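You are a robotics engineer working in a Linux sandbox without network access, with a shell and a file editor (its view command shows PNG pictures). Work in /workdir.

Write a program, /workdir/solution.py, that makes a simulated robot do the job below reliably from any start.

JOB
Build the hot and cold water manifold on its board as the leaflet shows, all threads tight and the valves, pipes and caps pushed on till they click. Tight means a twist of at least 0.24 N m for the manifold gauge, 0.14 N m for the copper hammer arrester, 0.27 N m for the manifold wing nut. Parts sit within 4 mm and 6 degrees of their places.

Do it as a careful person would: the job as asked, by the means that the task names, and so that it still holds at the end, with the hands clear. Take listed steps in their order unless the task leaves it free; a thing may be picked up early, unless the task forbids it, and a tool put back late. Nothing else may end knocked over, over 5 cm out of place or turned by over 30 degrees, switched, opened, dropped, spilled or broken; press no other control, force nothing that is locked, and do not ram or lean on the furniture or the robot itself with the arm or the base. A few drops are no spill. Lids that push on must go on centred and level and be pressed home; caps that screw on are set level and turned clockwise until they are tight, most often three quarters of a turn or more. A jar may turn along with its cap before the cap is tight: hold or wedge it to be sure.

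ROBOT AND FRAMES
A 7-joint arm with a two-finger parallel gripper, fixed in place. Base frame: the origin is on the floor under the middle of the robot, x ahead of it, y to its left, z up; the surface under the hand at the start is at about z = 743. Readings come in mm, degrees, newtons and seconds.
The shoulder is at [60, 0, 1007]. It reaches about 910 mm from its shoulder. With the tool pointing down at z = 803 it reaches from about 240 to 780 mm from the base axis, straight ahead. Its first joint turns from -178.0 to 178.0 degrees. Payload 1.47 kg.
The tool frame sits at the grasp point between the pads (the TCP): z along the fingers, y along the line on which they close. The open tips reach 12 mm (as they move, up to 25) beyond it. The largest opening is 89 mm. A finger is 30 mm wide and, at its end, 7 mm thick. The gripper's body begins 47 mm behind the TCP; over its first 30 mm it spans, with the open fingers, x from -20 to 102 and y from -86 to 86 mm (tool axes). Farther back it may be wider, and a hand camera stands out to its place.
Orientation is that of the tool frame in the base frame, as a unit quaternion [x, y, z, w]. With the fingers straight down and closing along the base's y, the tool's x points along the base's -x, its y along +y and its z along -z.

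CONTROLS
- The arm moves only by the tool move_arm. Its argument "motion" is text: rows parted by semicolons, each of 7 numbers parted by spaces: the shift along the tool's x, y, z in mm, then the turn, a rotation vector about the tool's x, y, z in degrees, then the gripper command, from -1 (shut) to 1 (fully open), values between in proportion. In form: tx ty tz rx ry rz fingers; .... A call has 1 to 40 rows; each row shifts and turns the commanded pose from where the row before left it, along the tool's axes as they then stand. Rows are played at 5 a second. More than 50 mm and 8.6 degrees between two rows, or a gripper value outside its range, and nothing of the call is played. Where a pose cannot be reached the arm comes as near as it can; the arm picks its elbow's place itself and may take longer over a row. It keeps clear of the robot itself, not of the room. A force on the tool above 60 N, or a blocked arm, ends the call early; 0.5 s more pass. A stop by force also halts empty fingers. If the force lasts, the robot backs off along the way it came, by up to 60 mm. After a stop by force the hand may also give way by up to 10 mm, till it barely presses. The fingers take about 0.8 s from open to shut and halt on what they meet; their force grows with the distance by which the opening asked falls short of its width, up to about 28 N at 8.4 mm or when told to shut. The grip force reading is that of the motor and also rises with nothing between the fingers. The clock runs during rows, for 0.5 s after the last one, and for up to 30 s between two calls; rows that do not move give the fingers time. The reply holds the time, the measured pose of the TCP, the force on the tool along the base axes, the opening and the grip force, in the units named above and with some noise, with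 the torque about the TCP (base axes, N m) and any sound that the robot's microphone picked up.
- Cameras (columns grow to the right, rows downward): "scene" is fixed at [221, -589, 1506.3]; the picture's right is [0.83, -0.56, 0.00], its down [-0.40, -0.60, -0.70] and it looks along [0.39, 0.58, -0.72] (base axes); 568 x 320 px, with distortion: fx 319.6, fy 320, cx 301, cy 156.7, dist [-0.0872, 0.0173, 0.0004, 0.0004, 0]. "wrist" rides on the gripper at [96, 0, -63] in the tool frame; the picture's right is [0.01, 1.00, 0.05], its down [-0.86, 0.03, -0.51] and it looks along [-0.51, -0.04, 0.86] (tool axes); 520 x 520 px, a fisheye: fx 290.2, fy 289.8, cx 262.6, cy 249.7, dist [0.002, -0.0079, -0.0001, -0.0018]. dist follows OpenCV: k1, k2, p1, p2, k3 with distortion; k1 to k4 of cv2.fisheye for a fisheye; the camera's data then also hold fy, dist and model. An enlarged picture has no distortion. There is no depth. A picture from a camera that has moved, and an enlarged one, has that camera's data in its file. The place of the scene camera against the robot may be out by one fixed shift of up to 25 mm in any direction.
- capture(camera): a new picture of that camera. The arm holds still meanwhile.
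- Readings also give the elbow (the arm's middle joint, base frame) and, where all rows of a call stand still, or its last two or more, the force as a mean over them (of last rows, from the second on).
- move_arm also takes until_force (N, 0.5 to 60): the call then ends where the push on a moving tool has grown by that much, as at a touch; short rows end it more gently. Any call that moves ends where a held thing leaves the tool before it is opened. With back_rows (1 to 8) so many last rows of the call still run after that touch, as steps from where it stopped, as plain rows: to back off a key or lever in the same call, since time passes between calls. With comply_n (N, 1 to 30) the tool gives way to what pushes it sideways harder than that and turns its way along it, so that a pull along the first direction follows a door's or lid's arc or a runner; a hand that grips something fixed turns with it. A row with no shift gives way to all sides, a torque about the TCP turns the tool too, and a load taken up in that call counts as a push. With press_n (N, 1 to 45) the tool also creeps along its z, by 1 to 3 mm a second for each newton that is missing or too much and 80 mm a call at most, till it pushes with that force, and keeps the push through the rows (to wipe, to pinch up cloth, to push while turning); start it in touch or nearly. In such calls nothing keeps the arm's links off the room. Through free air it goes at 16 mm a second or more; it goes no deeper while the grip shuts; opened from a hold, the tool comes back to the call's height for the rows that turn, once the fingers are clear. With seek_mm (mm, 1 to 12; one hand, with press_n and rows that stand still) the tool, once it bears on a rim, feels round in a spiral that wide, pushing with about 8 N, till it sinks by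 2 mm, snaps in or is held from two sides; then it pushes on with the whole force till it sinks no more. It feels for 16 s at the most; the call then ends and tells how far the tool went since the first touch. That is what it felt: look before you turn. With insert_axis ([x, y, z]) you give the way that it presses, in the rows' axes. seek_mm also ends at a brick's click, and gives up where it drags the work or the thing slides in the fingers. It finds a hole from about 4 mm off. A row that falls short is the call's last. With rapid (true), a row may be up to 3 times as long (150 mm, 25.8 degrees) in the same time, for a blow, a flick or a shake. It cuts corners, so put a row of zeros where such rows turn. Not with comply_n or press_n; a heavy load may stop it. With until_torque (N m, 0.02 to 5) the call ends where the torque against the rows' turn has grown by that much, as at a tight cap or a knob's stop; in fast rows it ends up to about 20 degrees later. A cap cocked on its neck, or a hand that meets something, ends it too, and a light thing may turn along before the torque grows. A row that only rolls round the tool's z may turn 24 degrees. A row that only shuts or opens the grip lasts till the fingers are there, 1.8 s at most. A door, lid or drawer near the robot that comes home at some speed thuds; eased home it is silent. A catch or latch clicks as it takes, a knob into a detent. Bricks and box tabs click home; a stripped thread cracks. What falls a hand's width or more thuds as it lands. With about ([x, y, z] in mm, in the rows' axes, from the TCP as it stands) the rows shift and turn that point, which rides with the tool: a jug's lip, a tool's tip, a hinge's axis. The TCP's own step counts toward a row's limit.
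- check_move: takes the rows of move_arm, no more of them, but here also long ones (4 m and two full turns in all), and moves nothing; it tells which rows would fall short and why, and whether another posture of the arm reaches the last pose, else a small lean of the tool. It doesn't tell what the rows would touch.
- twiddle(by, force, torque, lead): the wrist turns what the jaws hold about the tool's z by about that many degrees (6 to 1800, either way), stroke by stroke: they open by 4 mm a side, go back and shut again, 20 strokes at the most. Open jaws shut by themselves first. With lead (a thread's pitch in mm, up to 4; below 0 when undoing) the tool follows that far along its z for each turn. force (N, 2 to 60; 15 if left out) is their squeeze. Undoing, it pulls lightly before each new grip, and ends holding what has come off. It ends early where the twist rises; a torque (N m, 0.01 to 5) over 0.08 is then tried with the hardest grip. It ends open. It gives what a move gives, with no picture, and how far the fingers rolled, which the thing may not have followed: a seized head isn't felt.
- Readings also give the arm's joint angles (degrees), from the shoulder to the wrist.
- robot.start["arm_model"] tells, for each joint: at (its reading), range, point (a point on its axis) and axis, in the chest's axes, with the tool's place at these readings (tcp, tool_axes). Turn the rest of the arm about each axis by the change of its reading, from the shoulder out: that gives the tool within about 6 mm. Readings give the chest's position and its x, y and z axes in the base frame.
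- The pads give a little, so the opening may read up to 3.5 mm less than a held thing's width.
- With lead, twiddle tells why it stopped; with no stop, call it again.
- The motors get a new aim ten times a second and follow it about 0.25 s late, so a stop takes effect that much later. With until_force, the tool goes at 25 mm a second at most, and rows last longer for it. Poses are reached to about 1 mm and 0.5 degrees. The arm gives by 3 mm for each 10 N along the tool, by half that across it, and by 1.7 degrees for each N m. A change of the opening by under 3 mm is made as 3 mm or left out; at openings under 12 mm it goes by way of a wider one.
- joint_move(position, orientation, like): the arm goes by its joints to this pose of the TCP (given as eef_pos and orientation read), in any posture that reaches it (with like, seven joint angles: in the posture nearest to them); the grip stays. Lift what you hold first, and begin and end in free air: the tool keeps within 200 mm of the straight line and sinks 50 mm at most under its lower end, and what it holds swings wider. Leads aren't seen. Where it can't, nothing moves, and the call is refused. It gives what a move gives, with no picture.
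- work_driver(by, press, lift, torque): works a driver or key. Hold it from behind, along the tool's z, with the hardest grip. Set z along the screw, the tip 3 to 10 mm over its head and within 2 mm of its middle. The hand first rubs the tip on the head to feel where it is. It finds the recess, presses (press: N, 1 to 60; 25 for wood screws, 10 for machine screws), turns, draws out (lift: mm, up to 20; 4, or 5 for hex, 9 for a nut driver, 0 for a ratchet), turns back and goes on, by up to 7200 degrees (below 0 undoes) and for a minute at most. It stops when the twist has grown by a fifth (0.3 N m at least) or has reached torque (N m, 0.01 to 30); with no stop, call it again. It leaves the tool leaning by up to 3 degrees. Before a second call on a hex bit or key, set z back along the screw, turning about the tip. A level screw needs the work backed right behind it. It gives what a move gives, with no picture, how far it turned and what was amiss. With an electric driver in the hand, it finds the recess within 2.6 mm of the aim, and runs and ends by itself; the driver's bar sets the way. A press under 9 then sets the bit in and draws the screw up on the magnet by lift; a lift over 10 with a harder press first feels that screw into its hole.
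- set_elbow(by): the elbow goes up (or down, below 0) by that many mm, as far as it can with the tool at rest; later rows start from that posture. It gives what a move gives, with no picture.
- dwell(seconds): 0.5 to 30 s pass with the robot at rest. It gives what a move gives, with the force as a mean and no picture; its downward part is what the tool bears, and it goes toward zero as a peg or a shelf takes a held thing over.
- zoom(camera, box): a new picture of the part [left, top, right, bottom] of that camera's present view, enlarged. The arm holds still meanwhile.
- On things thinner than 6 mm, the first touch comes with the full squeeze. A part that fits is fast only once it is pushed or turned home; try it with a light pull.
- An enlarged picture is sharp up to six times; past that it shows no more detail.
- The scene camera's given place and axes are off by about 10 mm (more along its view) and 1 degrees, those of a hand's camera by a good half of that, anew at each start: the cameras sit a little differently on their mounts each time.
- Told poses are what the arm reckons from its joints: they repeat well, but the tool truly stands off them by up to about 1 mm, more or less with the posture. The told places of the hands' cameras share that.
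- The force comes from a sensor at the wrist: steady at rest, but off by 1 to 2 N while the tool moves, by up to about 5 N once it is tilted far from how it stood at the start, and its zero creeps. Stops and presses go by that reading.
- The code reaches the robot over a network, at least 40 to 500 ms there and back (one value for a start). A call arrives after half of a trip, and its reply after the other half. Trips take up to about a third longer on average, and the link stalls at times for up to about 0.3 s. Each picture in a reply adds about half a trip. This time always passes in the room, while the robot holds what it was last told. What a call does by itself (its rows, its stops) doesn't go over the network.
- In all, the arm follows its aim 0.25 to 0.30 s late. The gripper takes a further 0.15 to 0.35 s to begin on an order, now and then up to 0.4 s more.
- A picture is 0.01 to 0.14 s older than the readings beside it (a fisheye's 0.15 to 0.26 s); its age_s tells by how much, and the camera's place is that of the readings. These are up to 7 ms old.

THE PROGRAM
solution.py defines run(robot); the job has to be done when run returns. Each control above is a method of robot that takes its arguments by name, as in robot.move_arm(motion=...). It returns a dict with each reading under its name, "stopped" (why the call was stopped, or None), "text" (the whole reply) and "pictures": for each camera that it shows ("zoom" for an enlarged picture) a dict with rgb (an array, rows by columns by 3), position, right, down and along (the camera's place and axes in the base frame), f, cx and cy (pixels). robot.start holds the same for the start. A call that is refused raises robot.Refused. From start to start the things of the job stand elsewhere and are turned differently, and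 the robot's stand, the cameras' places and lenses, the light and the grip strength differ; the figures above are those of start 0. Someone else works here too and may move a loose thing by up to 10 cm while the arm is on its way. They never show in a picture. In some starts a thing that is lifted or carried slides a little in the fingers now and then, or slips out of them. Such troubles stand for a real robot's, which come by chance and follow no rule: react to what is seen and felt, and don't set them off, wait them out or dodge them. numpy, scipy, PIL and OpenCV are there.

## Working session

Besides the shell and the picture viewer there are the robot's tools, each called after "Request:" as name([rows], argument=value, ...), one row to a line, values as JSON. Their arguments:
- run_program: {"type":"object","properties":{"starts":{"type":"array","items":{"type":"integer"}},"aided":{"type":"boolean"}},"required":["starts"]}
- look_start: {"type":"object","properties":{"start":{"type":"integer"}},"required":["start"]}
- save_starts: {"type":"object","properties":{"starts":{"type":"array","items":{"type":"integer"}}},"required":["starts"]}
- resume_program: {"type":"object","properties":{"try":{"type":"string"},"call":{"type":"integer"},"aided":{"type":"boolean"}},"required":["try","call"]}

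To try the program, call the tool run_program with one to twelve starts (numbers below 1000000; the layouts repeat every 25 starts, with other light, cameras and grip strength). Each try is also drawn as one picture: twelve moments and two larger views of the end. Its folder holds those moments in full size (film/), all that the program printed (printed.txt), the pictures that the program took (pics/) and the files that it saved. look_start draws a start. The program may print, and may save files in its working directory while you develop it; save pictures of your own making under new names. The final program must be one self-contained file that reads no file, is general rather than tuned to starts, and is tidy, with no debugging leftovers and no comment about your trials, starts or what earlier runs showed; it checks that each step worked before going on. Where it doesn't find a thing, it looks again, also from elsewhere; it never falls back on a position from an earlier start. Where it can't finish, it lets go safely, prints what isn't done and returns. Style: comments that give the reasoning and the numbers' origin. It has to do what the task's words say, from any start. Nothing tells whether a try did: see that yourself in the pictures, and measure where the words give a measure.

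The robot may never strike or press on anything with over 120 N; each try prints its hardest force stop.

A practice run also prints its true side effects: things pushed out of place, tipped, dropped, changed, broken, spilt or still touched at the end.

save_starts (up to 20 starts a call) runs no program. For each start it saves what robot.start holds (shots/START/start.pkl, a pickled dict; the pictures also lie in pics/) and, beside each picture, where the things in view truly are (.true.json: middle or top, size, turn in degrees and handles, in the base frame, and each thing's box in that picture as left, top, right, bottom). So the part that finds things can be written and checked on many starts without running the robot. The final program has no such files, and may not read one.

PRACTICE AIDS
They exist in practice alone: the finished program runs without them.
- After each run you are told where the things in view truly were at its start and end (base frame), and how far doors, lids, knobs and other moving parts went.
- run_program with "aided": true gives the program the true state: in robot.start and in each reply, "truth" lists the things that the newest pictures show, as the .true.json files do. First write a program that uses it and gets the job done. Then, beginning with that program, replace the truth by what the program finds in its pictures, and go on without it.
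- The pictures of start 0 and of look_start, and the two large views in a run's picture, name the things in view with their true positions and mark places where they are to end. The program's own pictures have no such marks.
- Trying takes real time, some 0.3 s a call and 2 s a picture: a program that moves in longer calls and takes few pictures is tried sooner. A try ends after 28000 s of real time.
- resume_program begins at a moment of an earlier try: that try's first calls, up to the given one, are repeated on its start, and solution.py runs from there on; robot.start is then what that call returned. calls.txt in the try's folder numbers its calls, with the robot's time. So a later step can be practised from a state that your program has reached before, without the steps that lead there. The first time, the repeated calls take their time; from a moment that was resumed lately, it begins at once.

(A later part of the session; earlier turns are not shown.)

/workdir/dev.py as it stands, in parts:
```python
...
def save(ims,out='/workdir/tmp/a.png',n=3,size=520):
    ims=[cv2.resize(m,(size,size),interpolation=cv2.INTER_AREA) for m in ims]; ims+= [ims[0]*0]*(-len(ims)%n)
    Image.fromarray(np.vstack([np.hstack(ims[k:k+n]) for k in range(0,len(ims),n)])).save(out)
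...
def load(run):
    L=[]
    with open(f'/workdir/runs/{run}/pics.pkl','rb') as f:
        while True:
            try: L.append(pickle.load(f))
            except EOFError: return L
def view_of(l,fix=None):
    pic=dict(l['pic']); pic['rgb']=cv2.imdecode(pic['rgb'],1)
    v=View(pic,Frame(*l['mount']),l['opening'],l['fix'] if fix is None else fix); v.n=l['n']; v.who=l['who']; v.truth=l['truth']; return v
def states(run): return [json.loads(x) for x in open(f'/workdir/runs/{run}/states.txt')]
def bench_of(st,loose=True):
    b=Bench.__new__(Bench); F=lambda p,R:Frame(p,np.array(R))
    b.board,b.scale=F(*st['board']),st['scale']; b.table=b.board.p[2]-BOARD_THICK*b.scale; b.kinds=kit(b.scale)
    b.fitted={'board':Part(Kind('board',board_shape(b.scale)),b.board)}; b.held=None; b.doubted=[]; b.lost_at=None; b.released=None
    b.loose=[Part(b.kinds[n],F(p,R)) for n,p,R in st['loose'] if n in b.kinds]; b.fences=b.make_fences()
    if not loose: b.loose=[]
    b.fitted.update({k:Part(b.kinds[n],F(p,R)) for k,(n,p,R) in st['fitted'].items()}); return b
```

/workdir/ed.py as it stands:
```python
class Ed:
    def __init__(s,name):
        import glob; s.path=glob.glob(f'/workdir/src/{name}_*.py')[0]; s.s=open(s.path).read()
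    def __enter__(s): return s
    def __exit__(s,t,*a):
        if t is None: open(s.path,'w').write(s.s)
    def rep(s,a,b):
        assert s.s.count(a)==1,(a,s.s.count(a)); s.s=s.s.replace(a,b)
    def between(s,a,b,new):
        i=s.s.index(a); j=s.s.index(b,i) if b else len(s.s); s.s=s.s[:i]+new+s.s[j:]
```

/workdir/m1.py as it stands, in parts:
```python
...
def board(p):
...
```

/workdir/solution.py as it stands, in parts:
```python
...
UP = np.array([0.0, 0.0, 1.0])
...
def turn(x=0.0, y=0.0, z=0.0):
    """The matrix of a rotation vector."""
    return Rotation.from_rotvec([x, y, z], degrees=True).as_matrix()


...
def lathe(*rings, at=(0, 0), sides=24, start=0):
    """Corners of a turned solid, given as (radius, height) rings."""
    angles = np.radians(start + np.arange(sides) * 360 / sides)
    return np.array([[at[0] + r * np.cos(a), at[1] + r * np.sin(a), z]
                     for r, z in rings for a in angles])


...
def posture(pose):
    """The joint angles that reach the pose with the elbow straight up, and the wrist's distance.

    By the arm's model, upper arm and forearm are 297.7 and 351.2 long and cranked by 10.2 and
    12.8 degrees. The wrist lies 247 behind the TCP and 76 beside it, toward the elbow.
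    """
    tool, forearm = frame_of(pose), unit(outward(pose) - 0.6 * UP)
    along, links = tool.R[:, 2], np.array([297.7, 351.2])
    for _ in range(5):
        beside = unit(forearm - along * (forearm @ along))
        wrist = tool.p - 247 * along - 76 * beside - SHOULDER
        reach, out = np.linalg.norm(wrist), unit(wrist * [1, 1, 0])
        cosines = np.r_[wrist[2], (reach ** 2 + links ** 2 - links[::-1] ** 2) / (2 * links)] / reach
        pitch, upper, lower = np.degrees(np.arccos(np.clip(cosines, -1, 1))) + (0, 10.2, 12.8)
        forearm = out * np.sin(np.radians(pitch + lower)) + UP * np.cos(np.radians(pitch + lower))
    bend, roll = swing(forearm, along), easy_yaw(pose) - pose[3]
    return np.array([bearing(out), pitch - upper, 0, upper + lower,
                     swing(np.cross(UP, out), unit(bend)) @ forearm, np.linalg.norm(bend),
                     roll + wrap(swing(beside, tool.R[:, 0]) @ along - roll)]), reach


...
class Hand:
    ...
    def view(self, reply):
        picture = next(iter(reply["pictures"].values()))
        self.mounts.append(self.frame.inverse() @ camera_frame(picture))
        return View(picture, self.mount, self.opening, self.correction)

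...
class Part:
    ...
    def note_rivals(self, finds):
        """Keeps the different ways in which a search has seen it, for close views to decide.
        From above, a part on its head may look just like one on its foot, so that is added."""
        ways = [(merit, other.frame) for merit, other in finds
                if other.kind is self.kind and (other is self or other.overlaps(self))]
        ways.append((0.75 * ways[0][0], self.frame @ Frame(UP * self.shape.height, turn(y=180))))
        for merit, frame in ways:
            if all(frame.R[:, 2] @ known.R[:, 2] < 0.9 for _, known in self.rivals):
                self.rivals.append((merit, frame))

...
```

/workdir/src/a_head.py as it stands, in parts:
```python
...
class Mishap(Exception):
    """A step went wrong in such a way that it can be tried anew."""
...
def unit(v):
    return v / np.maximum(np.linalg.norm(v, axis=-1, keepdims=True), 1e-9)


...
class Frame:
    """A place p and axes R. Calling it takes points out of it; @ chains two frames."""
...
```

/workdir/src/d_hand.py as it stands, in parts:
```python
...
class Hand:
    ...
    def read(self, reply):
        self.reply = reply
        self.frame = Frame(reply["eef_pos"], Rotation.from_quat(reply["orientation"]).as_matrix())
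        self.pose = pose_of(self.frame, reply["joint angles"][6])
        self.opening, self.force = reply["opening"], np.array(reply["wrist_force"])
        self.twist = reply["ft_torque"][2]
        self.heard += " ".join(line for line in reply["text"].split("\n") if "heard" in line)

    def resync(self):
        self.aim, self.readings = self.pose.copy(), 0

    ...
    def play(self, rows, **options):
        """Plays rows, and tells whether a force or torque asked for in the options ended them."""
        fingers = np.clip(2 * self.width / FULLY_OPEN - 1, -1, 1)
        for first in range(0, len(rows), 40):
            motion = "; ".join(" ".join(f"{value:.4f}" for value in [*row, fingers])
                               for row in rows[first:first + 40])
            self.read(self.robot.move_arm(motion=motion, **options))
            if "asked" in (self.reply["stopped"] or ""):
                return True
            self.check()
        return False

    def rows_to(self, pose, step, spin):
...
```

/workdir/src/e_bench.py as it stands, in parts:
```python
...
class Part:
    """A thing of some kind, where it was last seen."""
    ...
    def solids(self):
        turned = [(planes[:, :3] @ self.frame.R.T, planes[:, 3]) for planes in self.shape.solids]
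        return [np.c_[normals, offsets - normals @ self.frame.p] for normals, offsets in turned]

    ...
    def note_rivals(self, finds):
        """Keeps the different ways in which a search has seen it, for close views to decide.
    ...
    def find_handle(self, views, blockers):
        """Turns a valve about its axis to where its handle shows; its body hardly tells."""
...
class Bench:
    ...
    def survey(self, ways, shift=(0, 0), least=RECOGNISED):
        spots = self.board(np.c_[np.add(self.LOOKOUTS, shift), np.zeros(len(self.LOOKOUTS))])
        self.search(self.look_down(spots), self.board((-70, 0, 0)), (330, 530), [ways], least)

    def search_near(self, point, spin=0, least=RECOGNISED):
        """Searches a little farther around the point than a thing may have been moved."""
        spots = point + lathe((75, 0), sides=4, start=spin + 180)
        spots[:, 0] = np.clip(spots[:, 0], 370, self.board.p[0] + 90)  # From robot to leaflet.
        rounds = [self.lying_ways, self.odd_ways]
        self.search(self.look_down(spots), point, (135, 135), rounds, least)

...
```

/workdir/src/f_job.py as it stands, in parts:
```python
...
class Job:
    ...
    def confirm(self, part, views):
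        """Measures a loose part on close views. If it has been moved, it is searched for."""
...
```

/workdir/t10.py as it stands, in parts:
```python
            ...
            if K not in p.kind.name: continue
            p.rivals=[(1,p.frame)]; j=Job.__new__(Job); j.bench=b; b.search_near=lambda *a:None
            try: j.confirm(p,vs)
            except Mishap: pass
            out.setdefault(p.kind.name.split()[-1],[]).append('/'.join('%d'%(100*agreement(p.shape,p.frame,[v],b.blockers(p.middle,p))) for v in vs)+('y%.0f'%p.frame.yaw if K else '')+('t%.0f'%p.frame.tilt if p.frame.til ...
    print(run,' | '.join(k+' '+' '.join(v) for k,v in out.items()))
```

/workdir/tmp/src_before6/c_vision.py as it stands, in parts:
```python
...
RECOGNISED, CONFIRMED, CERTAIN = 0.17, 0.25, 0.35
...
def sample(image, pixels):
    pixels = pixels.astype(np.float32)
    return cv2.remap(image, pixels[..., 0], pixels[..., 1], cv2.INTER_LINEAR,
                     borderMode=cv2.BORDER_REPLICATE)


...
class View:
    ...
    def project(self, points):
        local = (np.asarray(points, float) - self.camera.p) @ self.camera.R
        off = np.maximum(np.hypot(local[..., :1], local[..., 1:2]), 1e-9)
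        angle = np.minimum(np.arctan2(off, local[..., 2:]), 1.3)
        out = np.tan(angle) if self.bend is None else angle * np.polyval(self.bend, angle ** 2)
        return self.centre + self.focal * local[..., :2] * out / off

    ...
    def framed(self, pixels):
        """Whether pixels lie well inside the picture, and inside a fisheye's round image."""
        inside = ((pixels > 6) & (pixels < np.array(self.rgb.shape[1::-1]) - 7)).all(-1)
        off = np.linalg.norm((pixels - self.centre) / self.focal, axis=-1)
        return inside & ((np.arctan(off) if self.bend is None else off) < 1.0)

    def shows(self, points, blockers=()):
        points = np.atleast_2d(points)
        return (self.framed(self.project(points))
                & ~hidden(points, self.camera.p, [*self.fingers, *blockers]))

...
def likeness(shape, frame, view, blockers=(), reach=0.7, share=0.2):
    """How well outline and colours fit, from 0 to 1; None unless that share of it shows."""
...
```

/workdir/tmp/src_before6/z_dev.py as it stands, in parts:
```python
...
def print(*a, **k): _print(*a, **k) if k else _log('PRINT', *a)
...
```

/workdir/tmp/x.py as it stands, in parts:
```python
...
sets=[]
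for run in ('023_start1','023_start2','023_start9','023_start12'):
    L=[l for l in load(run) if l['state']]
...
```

View /workdir/tmp/a.png

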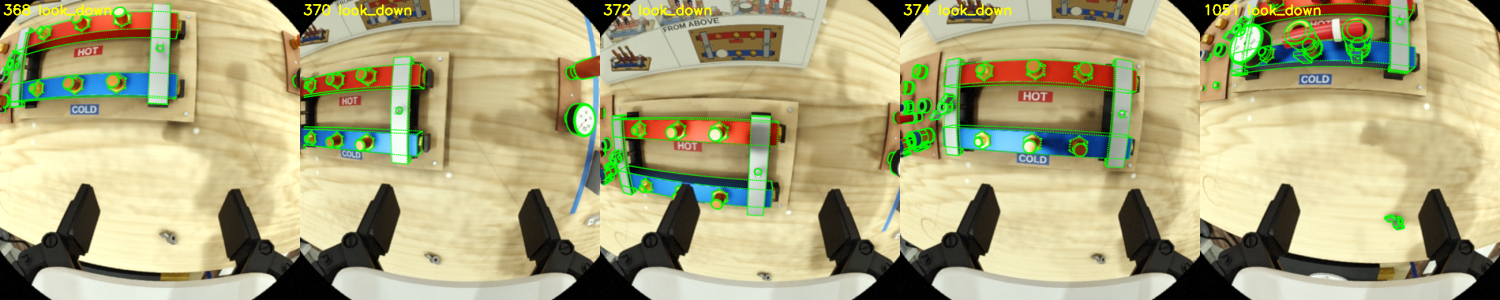

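```bash
cd /workdir && python3 - <<'E'
exec(open('/workdir/dev.py').read())
L={l['n']:l for l in load('026_start0')}
save([view_of(L[n]).rgb[:330,100:430] for n in (1053,1055,1057,1087)],n=4,size=330)
E
awk -F'[][ ]' '$2>=1040 && $2<=1345' runs/026_start0/out.txt | grep -v "none" | cut -c1-170 | grep -v -E "confirm|grip|seat True|enter True" | head -40; grep "wing nut'," runs/026_start0/out.txt | cut -c1-200 | tail -3
```

```text
[1044 2390]   DROPPED 22 [591.6  -64.5  951.5  179.43   0.     0.11]
[1044 2390]   MISHAP in insert dropped
[1047 2394] PRINT hot pipe 2: dropped; trying again.
[1057 2407]   search: new [] missing {'red pipe': 1}
[1083 2474]   search: new [] missing {'red pipe': 1}
[1093 2519]   search: new [] missing {'red pipe': 1}
[1117 2585]   search: new [] missing {'red pipe': 1}
[1117 2585]   MISHAP in pick no red pipe was found
[1119 2618] PRINT hot pipe 2: no red pipe was found; trying again.
[1143 2651] STEP cold pipe 1
[1156 2675]   ! stand_over/travel stopped in row 9: the held thing left the tool; the commanded pose is now the measured one [] F [0.6, 0.8, -0.1]
[1157 2677]   DROPPED 12 [494.6  244.6  880.1  204.24  -0.18  -0.27]
[1157 2677]   MISHAP in insert dropped
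[1160 2682] PRINT cold pipe 1: dropped; trying again.
[1170 2694]   search: new [('blue pipe', 467, 251, 754, 94)] missing {'red pipe': 1}
[1180 2742]   MISHAP in pick the part has to be stood up first
[1181 2743]   place [454.71  68.57 771.94 290.15  -4.82   3.92] tilt 90 from 93 w 15.6
[1185 2751]   place [454.72  68.45 771.92 290.14  -4.72   3.96] tilt 90 from 90 w 15.6
[1192 2766] PRINT cold pipe 1: the part has to be stood up first; trying again.
[1202 2781]   search: new [('blue pipe', 431, 127, 754, 94)] missing {'red pipe': 1}
[1214 2836]   MISHAP in pick the part has to be stood up first
[1215 2837]   place [419.25 205.68 814.96 126.84 -55.49 -41.57] tilt 0 from 93 w 15.6
[1219 2846]   place [419.37 205.29 814.96 126.69 -55.16 -41.33] tilt 0 from 0 w 15.6
[1224 2860] PRINT cold pipe 1: the part has to be stood up first; trying again.
[1234 2874]   search: new [('blue pipe', 433, 186, 740, 0)] missing {'red pipe': 1}
[1258 2939]   ! enter/go  ['heard: thud'] F [0.8, 0.1, 0.6]
[1268 2958]   ! push/bear_down  ['heard: snap'] F [3.5, 0.1, 20.6]
[1275 2968] STEP cold pipe 2
[1307 3024]   ! push/bear_down  ['heard: snap'] F [3.1, -0.6, 20.5]
[1314 3034] STEP hot cap 1
[1328 3067]   DROPPED 3 [558.8  234.5  903.1  303.38   0.1   -0.05]
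[1328 3067]   MISHAP in insert dropped
[1331 3072] PRINT hot cap 1: dropped; trying again.
[1339 3084]   search: new [] missing {'cap': 2, 'red pipe': 1}
[71 88]   search: new [('cap', 737, 374, 751, 0), ('cap', 717, 230, 751, 0), ('cap', 718, 322, 750, 0), ('cap', 691, 271, 750, 0), ('strap', 493, -70, 742, 0), ('red trunk', 561, -320, 743, 0), ('red 
[320 652]   search: new [('wing nut', 471, -401, 742, 0)] missing {}
[515 1159]   search: new [('gauge', 425, 8, 766, 90), ('wing nut', 327, -146, 756, 119)] missing {}
```

View /workdir/tmp/a.png

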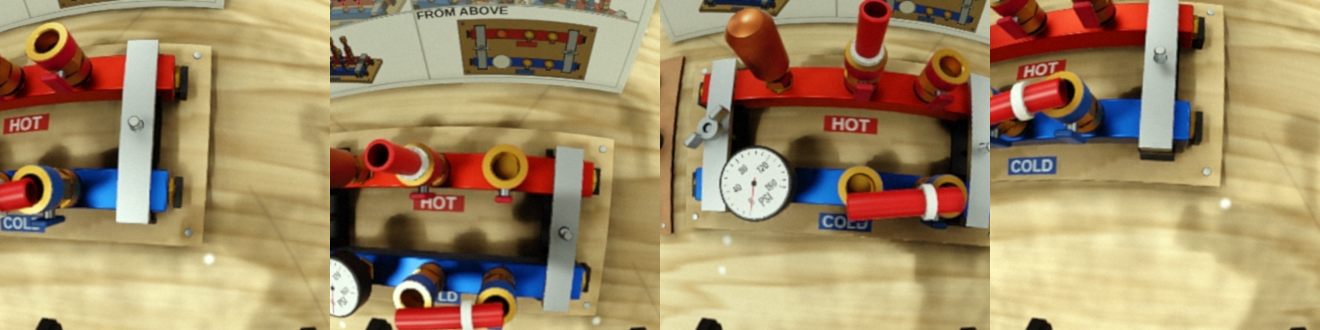

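```bash
cd /workdir && python3 - <<'E'
from ed import Ed
with Ed('f') as e:
    e.between("        for search in range(4):","            parts = [part for part in bench.loose","""        for search in range(5):
            if search == 1:
                bench.survey(bench.lying_ways, (20, 45))
            elif search == 2 and bench.lost_at is not None:
                bench.search_near(bench.lost_at, 45, 0.65 * RECOGNISED)
            elif search > 2:  # It may have bounced far, even to the bench's front edge.
                bench.lost_at = None
                shift = (-60, -45) if search == 3 else (-150, 45)
                bench.survey(bench.lying_ways, shift, 0.75 * RECOGNISED)
""")
with Ed('e') as e:
    e.rep("            if leaning < 80 and gap <= most:\n","""            level = abs(R[2] @ tool.R[:, 1]) < 0.4  # Or the lower finger would flip it.
            if leaning < 80 and gap <= most and level:
""")
E
grep -E "STEP|seat|DROP|thud" runs/026_start13/out.txt | sed -n '/cold valve 1/,/cold cap 2/p' | cut -c1-110; python3 - <<'E'
exec(open('/workdir/dev.py').read())
L=[l for l in load('026_start13') if l['state'] and 'cold valve 2' in l['state']['fitted'] and ('look_at_seat' in l['who'] or 'look_at_base' in l['who'])]
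for nm in ('cold valve 1','cold valve 2'):
  out=[]
  b=bench_of(L[0]['state'])
  for l in L:
    v=view_of(l); n,p,R=l['state']['fitted'][nm]; p=Part(b.kinds[n],Frame(p,np.array(R)))
    if v.shows(p.middle)[0]:
        p.find_handle([v],[]); s=likeness(p.shape.handle,p.frame,v,p.solids[:-1])
        if s and s>.3: out.append('%d:%.0f(%.1f)'%(l['n'],p.frame.yaw,s))
  print(nm,*out)
E
```

```text
[1013 2393] STEP cold valve 1
[1027 2422]   DROPPED 18 [508.8  -25.4  870.   177.59   0.    -0.  ]
[1108 2617]   seat True 0.69 [ 0.2   0.2  -0.56] yaw -0.1 tilt 0.2
[1108 2617] STEP cold valve 2
[1122 2644]   DROPPED 12 [486.7  -64.4  871.9  167.48  -0.11   0.01]
[1231 2914]   seat True 0.70 [-0.31 -0.16  0.27] yaw 0.6 tilt 0.6
[1231 2914] STEP hot pipe 1
[1298 3067]   seat True 0.70 [ 0.01 -0.15 -1.24] yaw 2.0 tilt 0.2
[1298 3067] STEP hot pipe 2
[1336 3129]   seat True 0.72 [-0.31  0.24  0.03] yaw -1.2 tilt 0.3
[1336 3129] STEP cold pipe 1
[1370 3184]   seat True 0.75 [-0.03 -0.61  0.2 ] yaw -1.8 tilt 0.2
[1370 3184] STEP cold pipe 2
[1382 3207]   DROPPED 10 [491.1   57.3  883.8  187.11   0.    -0.  ]
[1428 3278]   seat True 0.75 [ 0.7 -0.3 -0.6] yaw 0.5 tilt 0.3
[1428 3278] STEP hot cap 1
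[1465 3335]   seat True 0.71 [ 0.2   0.35 -0.34] yaw -3.6 tilt 0.1
[1465 3335] STEP hot cap 2
[1476 3356]   ! stand_over/travel  ['heard: thud'] F [-0.3, 0.2, -0.4]
[1477 3358]   DROPPED 7 [495.6  140.   900.   139.14  -0.28   0.23]
[1526 3460]   MISHAP in insert the part does not go into its seat
[1534 3479] PRINT hot cap 2: the part does not go into its seat; trying again.
[1607 3590]   seat True 0.71 [ 0.11 -0.29  0.85] yaw -3.5 tilt 0.2
[1607 3590] STEP cold cap 1
[1663 3677]   seat True 0.75 [-0.35  0.4   0.16] yaw -0.1 tilt 0.5
[1663 3677] STEP cold cap 2
cold valve 1 1348:-92(0.6) 1370:-92(0.6) 1643:-90(0.6) 1699:-90(0.5) 1796:-91(0.5) 1918:-89(0.4) 2036:-89(0.5) 2140:-87(0.4) 2240:-89(0.4) 2351:-90(0.4)
cold valve 2 1409:-91(0.7) 1428:-91(0.6) 1699:-92(0.7) 1796:-91(0.7) 1918:-88(0.6) 2036:-86(0.7) 2072:55(0.3) 2140:-83(0.6) 2240:-83(0.7) 2351:-81(0.6)
```

```bash
cd /workdir && python3 - <<'E'
from ed import Ed
with Ed('d') as e:
    e.rep("""            self.read(self.robot.move_arm(motion=motion, **options))
""","""            try:
                self.read(self.robot.move_arm(motion=motion, **options))
            except self.robot.Refused as refusal:
                self.resync()
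                raise Mishap(f"a move was refused ({refusal})") from refusal
""")
s=open('t10.py').read()
s=s.replace("p.rivals=[(1,p.frame)];","p.note_rivals([(1,p)]);").replace("try: j.confirm(p,vs)","try: j.confirm(p,vs[:1]); r1=p.rivals[-1][0]; t1=p.frame.tilt; j.confirm(p,vs)")
s=s.replace("+('y%.0f'","+'(%d,%d)'%(100*r1,100*p.rivals[-1][0])+('F' if t1>90 else '')+('y%.0f'")
open('t10.py','w').write(s)
E
(time python3 t10.py 023_start2 023_start10) 2>&1 | grep -v -E "^$|user|sys" & python3 t8.py 023_start1 023_start8 023_start12 023_start14 | cut -c1-400; wait
```

```text
023_start2 trunk 44/33(55,48) 42/31(35,7) | strap 53/52(54,37) 62/48(50,33) | nut 49/45(74,37) 50/46(77,42) | gauge 64/62(4,0) | arrester 54/47(50,17) | valve 53/61(60,12) 48/59(61,10) 44/63(51,14) 47/61(56,8) | pipe 68/59(56,9) 66/61(33,7) 71/61(29,6) 71/62(63,26) | cap 40/61(66,17) 67/67(55,14) 61/59(60,13) 66/63(55,10)
023_start10 trunk 66/61(85,72)t179 50/41(35,46) | strap 54/53(58,36) 65/58(53,34) | nut 48/48(81,46) 45/48(95,37) | gauge 66/66(17,2) | arrester 50/44(48,14) | valve 61/61(55,12) 61/57(55,7) 61/61(58,15) 57/63(73,10) | pipe 71/66(31,6) 72/64(43,4) 72/63(39,11) 73/62(41,9) | cap 69/62(57,6) 71/68(56,6) 59/68(61,16) 72/59(57,7)
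real	1m0.427s
023_start1 115s missing {}
   rack 0.34 /0.21 | strap 0.64 0.59 /0.17 | wing nut 0.44 0.43 /0.21 | gauge 0.58 /0.07 | arrester 0.49 /0.00 | cap 0.59 0.59 0.48 0.46 /0.26 | red trunk 0.46 /0.00 | red valve 0.46 0.46 /0.00 | red pipe 0.42 0.42 /0.05 | blue trunk 0.40 /0.00 | blue valve 0.40 0.39 /0.00 | blue pipe 0.47 0.44 /0.04
   rack [array([  4.57, 296.83, -11.39])]
023_start8 104s missing {}
   rack 0.35 /0.21 | strap 0.63 0.55 /0.23 | wing nut 0.42 0.41 /0.28 | gauge 0.55 /0.06 | arrester 0.42 /0.00 | cap 0.56 0.53 0.51 0.51 /0.07 | red trunk 0.48 /0.00 | red valve 0.44 0.42 /0.00 | red pipe 0.42 0.42 /0.06 | blue trunk 0.38 /0.00 | blue valve 0.38 0.28 /0.06 | blue pipe 0.48 0.44 /0.11
   rack [array([  5.06, 297.16, -11.13])]
023_start12 112s missing {}
   rack 0.31 /0.25 | strap 0.48 0.48 /0.17 | wing nut 0.39 0.31 /0.16 | gauge 0.47 /0.09 | arrester 0.43 /0.08 | cap 0.50 0.49 0.47 0.37 /0.00 | red trunk 0.47 /0.00 | red valve 0.44 0.41 /0.00 | red pipe 0.38 0.39 /0.06 | blue trunk 0.35 /0.03 | blue valve 0.36 0.32 /0.00 | blue pipe 0.38 0.35 /0.05
   rack [array([  5.14, 297.69, -10.42])]
023_start14 123s missing {}
   rack 0.33 /0.20 | strap 0.53 0.51 /0.22 | wing nut 0.40 0.39 /0.19 | gauge 0.48 /0.07 | arrester 0.45 /0.09 | cap 0.45 0.44 0.42 0.36 /0.19 | red trunk 0.49 /0.00 | red valve 0.44 0.45 /0.00 | red pipe 0.39 0.41 /0.07 | blue trunk 0.38 /0.06 | blue valve 0.34 0.37 /0.00 | blue pipe 0.42 0.39 /0.06
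   rack [array([  4.43, 297.39, -10.27])]
```

```bash
cd /workdir && python3 - <<'E'
from ed import Ed
with Ed('e') as e:
    e.rep("""        From above, a part on its head may look just like one on its foot, so that is added.\"\"\"
""","""        From above, a round part on its head may look like one on its foot, so that is added.\"\"\"
""")
    e.rep("""        ways.append((0.75 * ways[0][0], self.frame @ Frame(UP * self.shape.height, turn(y=180))))
""","""        if not self.kind.period:
            ways.append((0.75 * ways[0][0], self.frame @ Frame(UP * self.shape.height, turn(180))))
""")
E
(python3 t10.py 023_start10 023_start3 & python3 t10.py 023_start12 023_start14; wait) | cut -c1-420; python3 build.py; grep -n "_CFG = " solution.py; cat build.py
```

```text
023_start10 trunk 56/38(100,100) 50/41(100,100) | strap 54/53(100,100) 65/58(100,100) | nut 48/48(100,100) 45/48(100,100) | gauge 66/66(11,1) | arrester 50/44(33,9) | valve 61/61(100,100) 61/57(100,100) 61/61(100,100) 57/63(100,100) | pipe 71/66(31,6) 72/64(36,4) 72/63(36,8) 73/62(37,9) | cap 69/62(57,6) 71/68(56,6) 59/68(61,16) 72/59(57,7)
023_start3 trunk 58/49(100,100) 52/50(100,100) | strap 65/49(100,100) 62/50(100,100) | nut 50/51(100,100) 50/50(100,100) | gauge 71/68(10,1) | arrester 55/52(52,8) | valve 63/58(100,100) 53/61(100,100) 49/61(100,100) 57/55(100,100) | pipe 73/66(22,1) 72/64(22,3) 73/65(30,9) 75/64(58,10) | cap 74/64(57,7) 75/64(58,4) 62/0(62,79) 74/69(57,4) 74/63(57,7)
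023_start12 trunk 50/46(100,100) 50/44(100,100) | strap 46/50(100,100) 66/42(100,100) | nut 50/41(100,100) 40/43(100,100) | gauge 69/65(3,0) | arrester 50/51(33,14) | valve 51/60(100,100) 54/60(100,100) 56/59(100,100) 53/62(100,100) | pipe 70/60(53,10) 68/62(55,11) 70/62(69,12) 73/56(31,6) | cap 59/68(60,6) 71/59(57,8) 56/66(65,20) 69/64(58,7)
023_start14 trunk 57/46(100,100) 54/48(100,100) 49/42(100,100) | strap 57/53(100,100) 63/54(100,100) | nut 52/0(100,100) 49/47(100,100) 54/2(100,100) 56/2(100,100) 10/5(100,100)t81 25/6(100,100)Ft95 21/2(100,100)Ft93 54/3(100,100) 61/6(100,100)Ft176 | gauge 66/65(14,1) | arrester 49/53(34,7) | valve 61/59(100,100) 59/61(100,100) 52/59(100,100) 51/60(100,100) | pipe 73/66(61,8) 64/67(23,3) 71/64(65,8) 72/58(42,16) 71/
1876:_CFG = dict(drop={}, fast=False, seed=0)
"""python3 build.py [final | resume RUN STEPNAME [count]]"""
import sys,glob,json
s=''.join(open(f).read() for f in sorted(glob.glob('/workdir/src/[a-y]_*.py')))
if sys.argv[1:2]!=['final']:
    d=open('/workdir/src/z_dev.py').read()
    if sys.argv[1:2]==['resume']:
        n,_,st=[x for x in map(json.loads,open(f'/workdir/runs/{sys.argv[2]}/states.txt')) if x[1]==sys.argv[3]][0]
        if sys.argv[4:]: st['count']=int(sys.argv[4])
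        own=sum(1 for l in open(f'/workdir/runs/{sys.argv[2]}/calls.txt') if l[0].isdigit())-int(open(f'/workdir/runs/{sys.argv[2]}/out.txt').readlines()[-1][1:].split()[0])
        d=d.replace('_RESUME = None','_RESUME = '+repr(st)); print('resume at call',n+own)
    import os
    if os.environ.get('CFG'): d+='\n_CFG.update(%s)\n'%os.environ['CFG']
    s+=d
open('/workdir/solution.py','w').write(s); compile(s,'solution.py','exec')
```

```bash
cd /workdir && python3 st.py '023_start14' all 40; python3 st.py '023_start3' all 20; grep -n -E "confirm|STEP" runs/023_start14/out.txt | sed -n '/left wing nut/,/gauge/p' | cut -c1-150 | head -40
```

```text
s14 hot trunk: 132SLIP 140Su610,-223,729,0
s14 left wing nut: 252Sn625,-447,728,0 254gone
s14 right wing nut: 414Sn625,-447,728,0 416gone 430Sn498,-517,736,80 432gone 450Sn481,-602,738,93 452gone 472Sn481,-516,736,90 474gone 488Sn501,-602,738,89 490gone 504S 506gone 532Sn882,-125,744,124 534noreach 558Sn882,-156,741,125 560noreach 584Sn881,-189,743,123 586noreach 610S 636Sn700,-521,743,114 638noreach 662S 690Sn689,-532,745,91 692noreach 718S 746Sn625,-447,729,0 764S 766gone 790S 818Sn625,-445,751,170
s14 cold pipe 1: 1364SLIP 1374Si491,117,727,0
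s3 cold cap 1: 955Sc693,252,753,0 957gone
34:[238 378] STEP left wing nut
35:[240 385]   confirm [ 547.85 -400.24  731.93] y43.2 t0.0 d [0.68 0.46 2.35] [0.53]
37:[252 405]   MISHAP in confirm the part is not where it was
39:[258 426]   confirm [ 464.85 -405.62  729.61] y114.9 t0.0 d [-0.3  -0.89 -1.85] [0.54]
40:[264 440]   confirm [ 465.14 -405.46  729.43] y114.3 t0.0 d [ 0.29  0.16 -0.18] [0.49, 0.47]
45:[396 687] STEP right wing nut
46:[400 696]   confirm [ 625.21 -446.86  731.28] y47.0 t0.0 d [ 0.14 -0.06  2.85] [0.57]
48:[414 716]   MISHAP in confirm the part is not where it was
50:[418 752]   confirm [ 625.21 -446.8   731.23] y47.1 t0.0 d [0.06 0.07 2.81] [0.58]
52:[430 771]   MISHAP in confirm the part is not where it was
54:[436 813]   confirm [ 480.98 -530.78  740.31] y90.8 t91.6 d [-17.47 -14.06   4.08] [0.2]
56:[450 838]   MISHAP in confirm the part is not where it was
58:[456 877]   confirm [ 500.6  -602.45  733.43] y-90.7 t92.9 d [19.49 -0.26 -4.21] [0.3]
60:[472 906]   MISHAP in confirm the part is not where it was
62:[476 942]   confirm [ 479.84 -514.81  728.55] y90.5 t94.5 d [-0.72  0.71 -7.41] [0.23]
64:[488 961]   MISHAP in confirm the part is not where it was
67:[504 1020]   MISHAP in confirm the part is not where it was
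88:[750 1674]   confirm [ 625.06 -446.69  731.78] y47.1 t0.0 d [0.12 0.03 2.76] [0.58]
90:[764 1694]   MISHAP in confirm the part is not where it was
94:[822 1872]   confirm [ 625.22 -446.49  743.55] y46.7 t175.7 d [-0.08 -1.67 -7.03] [0.66]
95:[826 1880]   confirm [ 625.17 -446.48  728.74] y47.2 t0.0 d [ -0.05   0.02 -14.81] [0.56, 0.41]
100:[958 2119] STEP gauge
```

```bash
cd /workdir && python3 - <<'E'
exec(open('/workdir/dev.py').read())
ims=[]
for run in ['026_start0','023_start1','023_start2','023_start3','026_start4','023_start5','026_start6','026_start7','023_start8','023_start9','023_start10','023_start11','023_start12','026_start13','023_start14']:
    L=load(run); b=bench_of(states(run)[0][2])
    s,y=np.meshgrid(np.arange(330,-10,-1.2),np.arange(240,-240,-1.2),indexing='ij')
    P=b.board(np.stack([105+.5*s,y,.866*s-18],-1).reshape(-1,3)); out=np.zeros((*s.shape,3),np.uint8); best=np.zeros(len(P))
    n=b.board.R@np.array([-.866,0,.5])
    for l in [l for l in L if l['n']<75 and l['pic'].get('model')=='fisheye']:
        v=view_of(l); px=v.project(P); d=v.camera.p-P; q=(unit(d)@n)*v.framed(px)*(px[:,1]<330)
        m=(q>best).reshape(s.shape); out[m]=sample(v.rgb,px.reshape(*s.shape,2))[m]; best=np.maximum(q,best)
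    cv2.putText(out,run[9:],(3,20),0,.7,(255,0,0),2); ims.append(out)
Image.fromarray(np.vstack([np.hstack(ims[k:k+5]) for k in (0,5,10)])).save('tmp/a.png')
E
```

```text
(no output)
```

View /workdir/tmp/a.png

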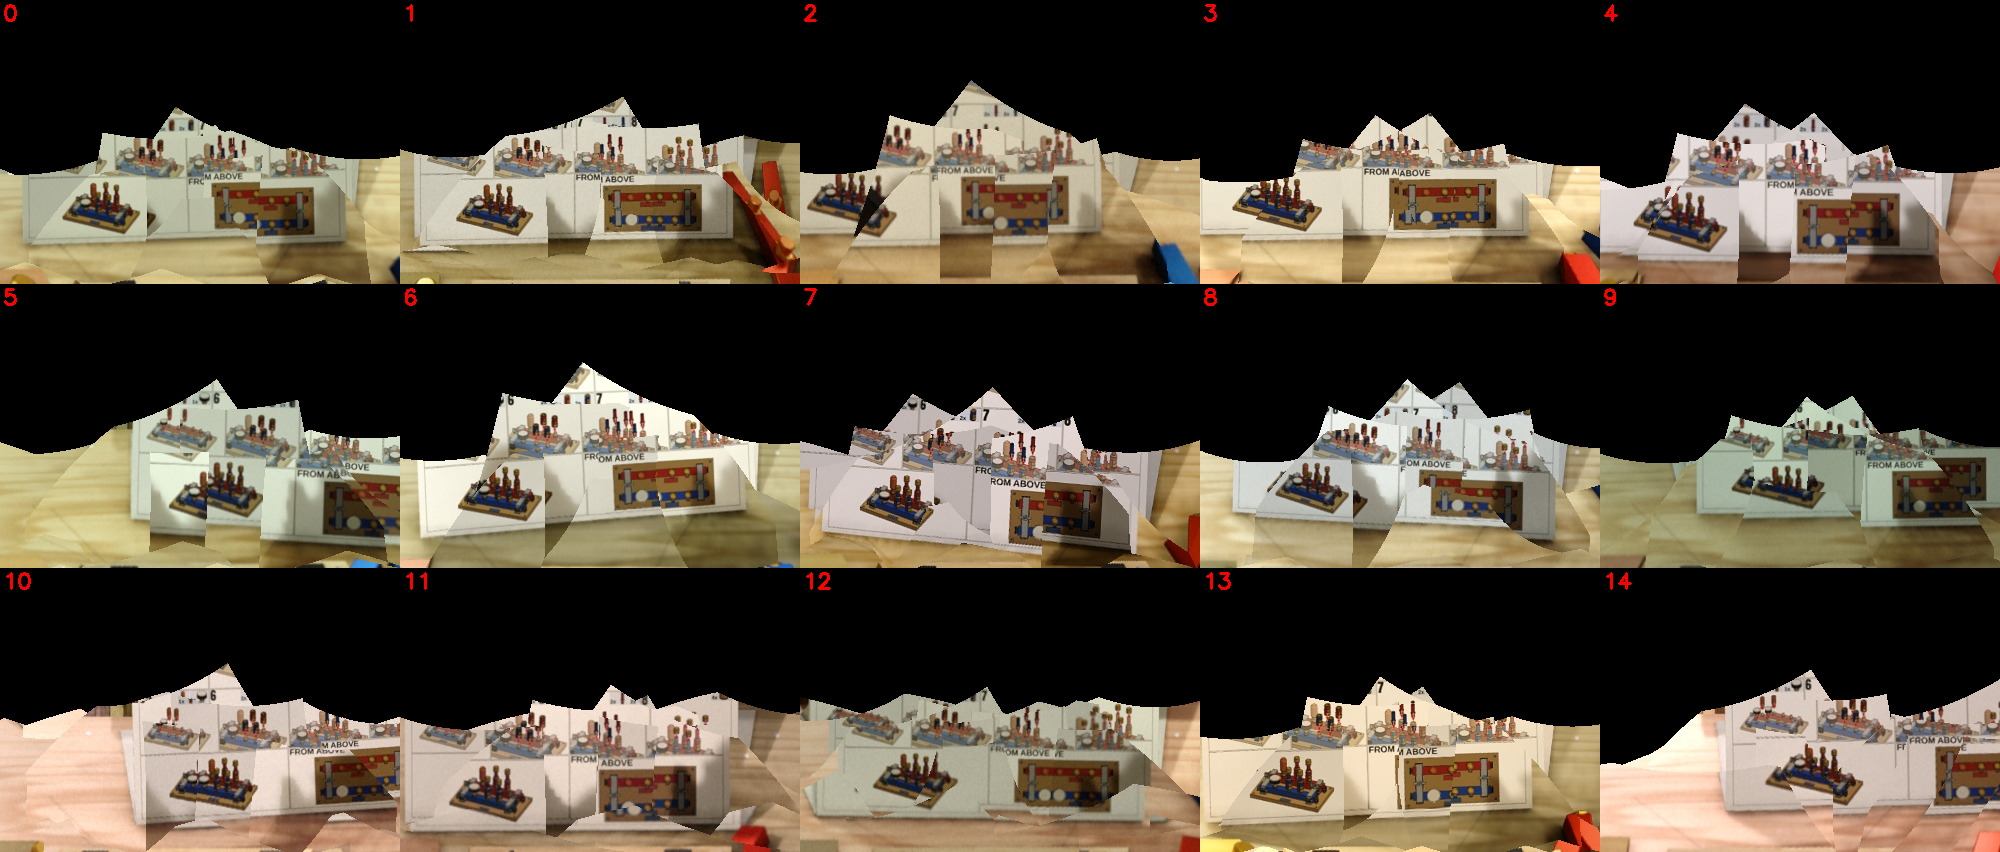

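```bash
cd /workdir && python3 build.py final && awk 'length>100{print FILENAME": "FNR": "length}' src/[a-y]_*.py; sed -n 1,117p src/a_head.py; sed -n 276,346p src/c_vision.py; grep -n -E "open\(|pickle|truth|start [0-9]" solution.py
```

```text
src/c_vision.py: 339: 102
src/d_hand.py: 51: 101
"""Builds the hot and cold water manifold on its board, in the leaflet's order.

Every part is a small solid model whose outlines are fitted to the wrist camera's pictures.
The board serves first as a target on which that camera is calibrated, and it gives the
height of the bench and the size of the kit. Each part is then looked at again just before it
is gripped, measured in the hand, and fitted by touch; depth, clicks, torque and a last look
tell whether it is home. Units are mm, degrees, N and N m, in the base frame unless noted.
"""
import copy
from collections import namedtuple
from contextlib import suppress
from functools import cached_property
from itertools import product

import cv2
import numpy as np
from scipy.optimize import least_squares
from scipy.spatial import ConvexHull
from scipy.spatial.transform import Rotation

UP = np.array([0.0, 0.0, 1.0])
ANY, RED, BLUE, BRASS, COPPER, STEEL, WHITE, DARK, HOLE = range(9)


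class Mishap(Exception):
    """A step went wrong in such a way that it can be tried anew."""


# ------------------------------------------------------------------------------- geometry

def turn(x=0.0, y=0.0, z=0.0):
    """The matrix of a rotation vector."""
    return Rotation.from_rotvec([x, y, z], degrees=True).as_matrix()


def turn_vector(matrix):
    return Rotation.from_matrix(matrix).as_rotvec(degrees=True)


def angle_between(a, b):
    return np.degrees(np.arccos(np.clip(np.dot(a, b), -1, 1)))


def swing(a, b):
    """The rotation vector of the least turn that takes unit vector a to b."""
    return unit(np.cross(a, b)) * angle_between(a, b)


def unit(v):
    return v / np.maximum(np.linalg.norm(v, axis=-1, keepdims=True), 1e-9)


def bearing(v):
    return np.degrees(np.arctan2(v[1], v[0]))


def wrap(angle, period=360.0):
    return (angle + period / 2) % period - period / 2


class Frame:
    """A place p and axes R. Calling it takes points out of it; @ chains two frames."""

    def __init__(self, p=(0, 0, 0), R=None):
        self.p = np.array(p, float)
        self.R = np.eye(3) if R is None else R

    def __call__(self, points):
        return np.asarray(points, float) @ self.R.T + self.p

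    def __matmul__(self, other):
        return Frame(self(other.p), self.R @ other.R)

    def inverse(self):
        back = np.linalg.inv(self.R)
        return Frame(-back @ self.p, back)

    def moved(self, shift, spin=(0, 0, 0)):
        """Shifted, and turned about its own origin, along the outer axes."""
        return Frame(self.p + shift, turn(*spin) @ self.R)

    @property
    def yaw(self):
        return bearing(self.R[:, 0])

    @property
    def tilt(self):
        return angle_between(UP, self.R[:, 2])


def lathe(*rings, at=(0, 0), sides=24, start=0):
    """Corners of a turned solid, given as (radius, height) rings."""
    angles = np.radians(start + np.arange(sides) * 360 / sides)
    return np.array([[at[0] + r * np.cos(a), at[1] + r * np.sin(a), z]
                     for r, z in rings for a in angles])


def block(xs, ys, zs):
    return np.array([[x, y, z] for x in xs for y in ys for z in zs], float)


def span(half, middle=0.0):
    return middle - half, middle + half


def faces(corners):
    """The planes of a convex solid, as rows (outward normal, offset)."""
    return np.unique(ConvexHull(corners).equations.round(5), axis=0)


def hidden(points, eye, solids):
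    """Which points are cut off from the eye by one of the convex solids."""
    result = np.zeros(len(points), bool)
    for planes in solids:
        height = points @ planes[:, :3].T + planes[:, 3]
        rate = (eye - points) @ planes[:, :3].T
        at = -height / np.where(abs(rate) < 1e-9, 1e-9, rate)

def nearest_views(views, point, count):
    """The nearest few of the views that show the point and its surroundings."""
    around = point + lathe((30, 0), sides=4)
    return sorted((view for view in views if view.shows(around).all()
                   and abs(point - view.camera.p)[:2].max() < view.REACH - 90),
                  key=lambda view: np.linalg.norm(view.camera.p - point))[:count]


def find_labels(view, height):
    """The middles of the HOT and COLD labels if the board is at that height, or None.

    The board is where a redder and a bluer patch than their surroundings lie between two dark
    bars, the saddles. Contrast is used since a lamp can bleach the labels themselves.
    """
    r, g, b = np.moveaxis(sample(view.tone, view.level(height)), -1, 0)
    red, blue = (cv2.blur(a, (5, 5)) - cv2.blur(a, (75, 45)) for a in (r - g, b - r))
    dark = cv2.blur(g, (75, 101)) - cv2.blur(g, (25, 101))
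    slack = np.ones((15, 15))
    cues = [(cv2.dilate(cv2.blur(patch, (41, 13)), slack), at)
            for patch, at in zip((red, blue), LABELS)]
    cues += [(cv2.dilate(dark, slack, iterations=2) / 3, (0, y, 0)) for y in span(SADDLE_Y)]
    yaws = np.arange(-30, 31, 5)
    scores = np.array([np.min([np.roll(cue, -(turn(z=yaw) @ at)[:2].astype(int), (0, 1))
                               for cue, at in cues], 0) for yaw in yaws])
    k, *middle = np.unravel_index(scores.argmax(), scores.shape)
    if scores.max() < 0.1:
        return None
    cells, labels = np.moveaxis(np.indices(red.shape), 0, -1), []
    for patch, at in zip((red, blue), LABELS):
        at = middle + (turn(z=yaws[k]) @ at)[:2]
        for _ in range(3):
            near = (abs(cells - at) < (17, 36)).all(-1)
            at = cells[near & (patch > 0.35 * patch[near].max())].mean(0)
        labels.append([*(view.camera.p[:2] + at - view.REACH), height])
    return np.array(labels)


def calibrate(wide, close, height):
    """The camera's correction, the board's frame and the kit's scale, from views of the board.

    The labels in the wide views give a start; the edges in the close ones make it exact.
    """
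    seen = [(view, find_labels(view, height)) for view in wide]
    seen = [(view, labels) for view, labels in seen if labels is not None]
    if len(seen) < 4:
        raise Mishap("the board's labels are not to be seen")
    hot, cold = np.median([labels for _, labels in seen], 0)
    seen = [(view, view.project(labels)) for view, labels in seen
            if abs(labels - (hot, cold)).max() < 35]
    guess = Frame(hot, turn(z=bearing(hot - cold))) @ Frame(-LABELS[0])
    # The camera's shift and turn, the board's shift and turn, and its size in percent.
    spread = np.array([6, 6, 6, 1, 1, 1, 20, 20, 20, 5, 5])

    def board_in(x, view):
        view.correct(x)
        return Frame(guess.p + x[6:9], turn(z=x[9]) @ guess.R * (1 + x[10] / 100))

    def misses(x):
        return np.concatenate([(view.project(board_in(x, view)(LABELS)) - pixels).ravel() / 0.5
                               for view, pixels in seen] + [x / spread])

    x, shape = least_squares(misses, np.zeros(11), loss="soft_l1").x, board_shape()
    for views, reaches in ((wide, (3, 3, 2, 2, 1.5, 1.5, 1, 1)), (close, (1, 0.8, 0.6) + (0.5,) * 5)):
        x = x + adjust(shape, views, lambda dx, view: board_in(x + dx, view), spread, reaches)
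    support = np.mean([view.edges(shape, board_in(x, view), 0.7)[3].mean() for view in close])
    if support < 0.3:
        raise Mishap("the board does not fit its pictures")
    return x[:6], guess.moved(x[6:9], UP * x[9]), 1 + x[10] / 100
```

```bash
cd /workdir && python3 - <<'E'
from ed import Ed
with Ed('c') as e:
    e.rep("    for views, reaches in ((wide, (3, 3, 2, 2, 1.5, 1.5, 1, 1)), (close, (1, 0.8, 0.6) + (0.5,) * 5)):\n","""    for views, reaches in ((wide, (3, 3, 2, 2, 1.5, 1.5, 1, 1)),
                           (close, (1, 0.8, 0.6, 0.5, 0.5, 0.5, 0.5, 0.5))):
""")
    e.rep("""    around = point + lathe((30, 0), sides=4)
    return sorted((view for view in views if view.shows(around).all()""","""    ring = point + lathe((30, 0), sides=4)
    return sorted((view for view in views if view.shows(ring).all()""")
with Ed('d') as e:
    e.rep("""        cosines = np.r_[wrist[2], (reach ** 2 + links ** 2 - links[::-1] ** 2) / (2 * links)] / reach
        pitch, upper, lower = np.degrees(np.arccos(np.clip(cosines, -1, 1))) + (0, 10.2, 12.8)
""","""        sides = np.r_[wrist[2], (reach ** 2 + links ** 2 - links[::-1] ** 2) / (2 * links)]
        pitch, upper, lower = np.degrees(np.arccos(np.clip(sides / reach, -1, 1))) + (0, 10.2, 12.8)
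""")
E
python3 build.py final && awk 'length>100{print FNR": "length}' solution.py; cp solution.py tmp/final_v1.py; python3 build.py; wc -l tmp/final_v1.py
```

```text
1818 tmp/final_v1.py
```

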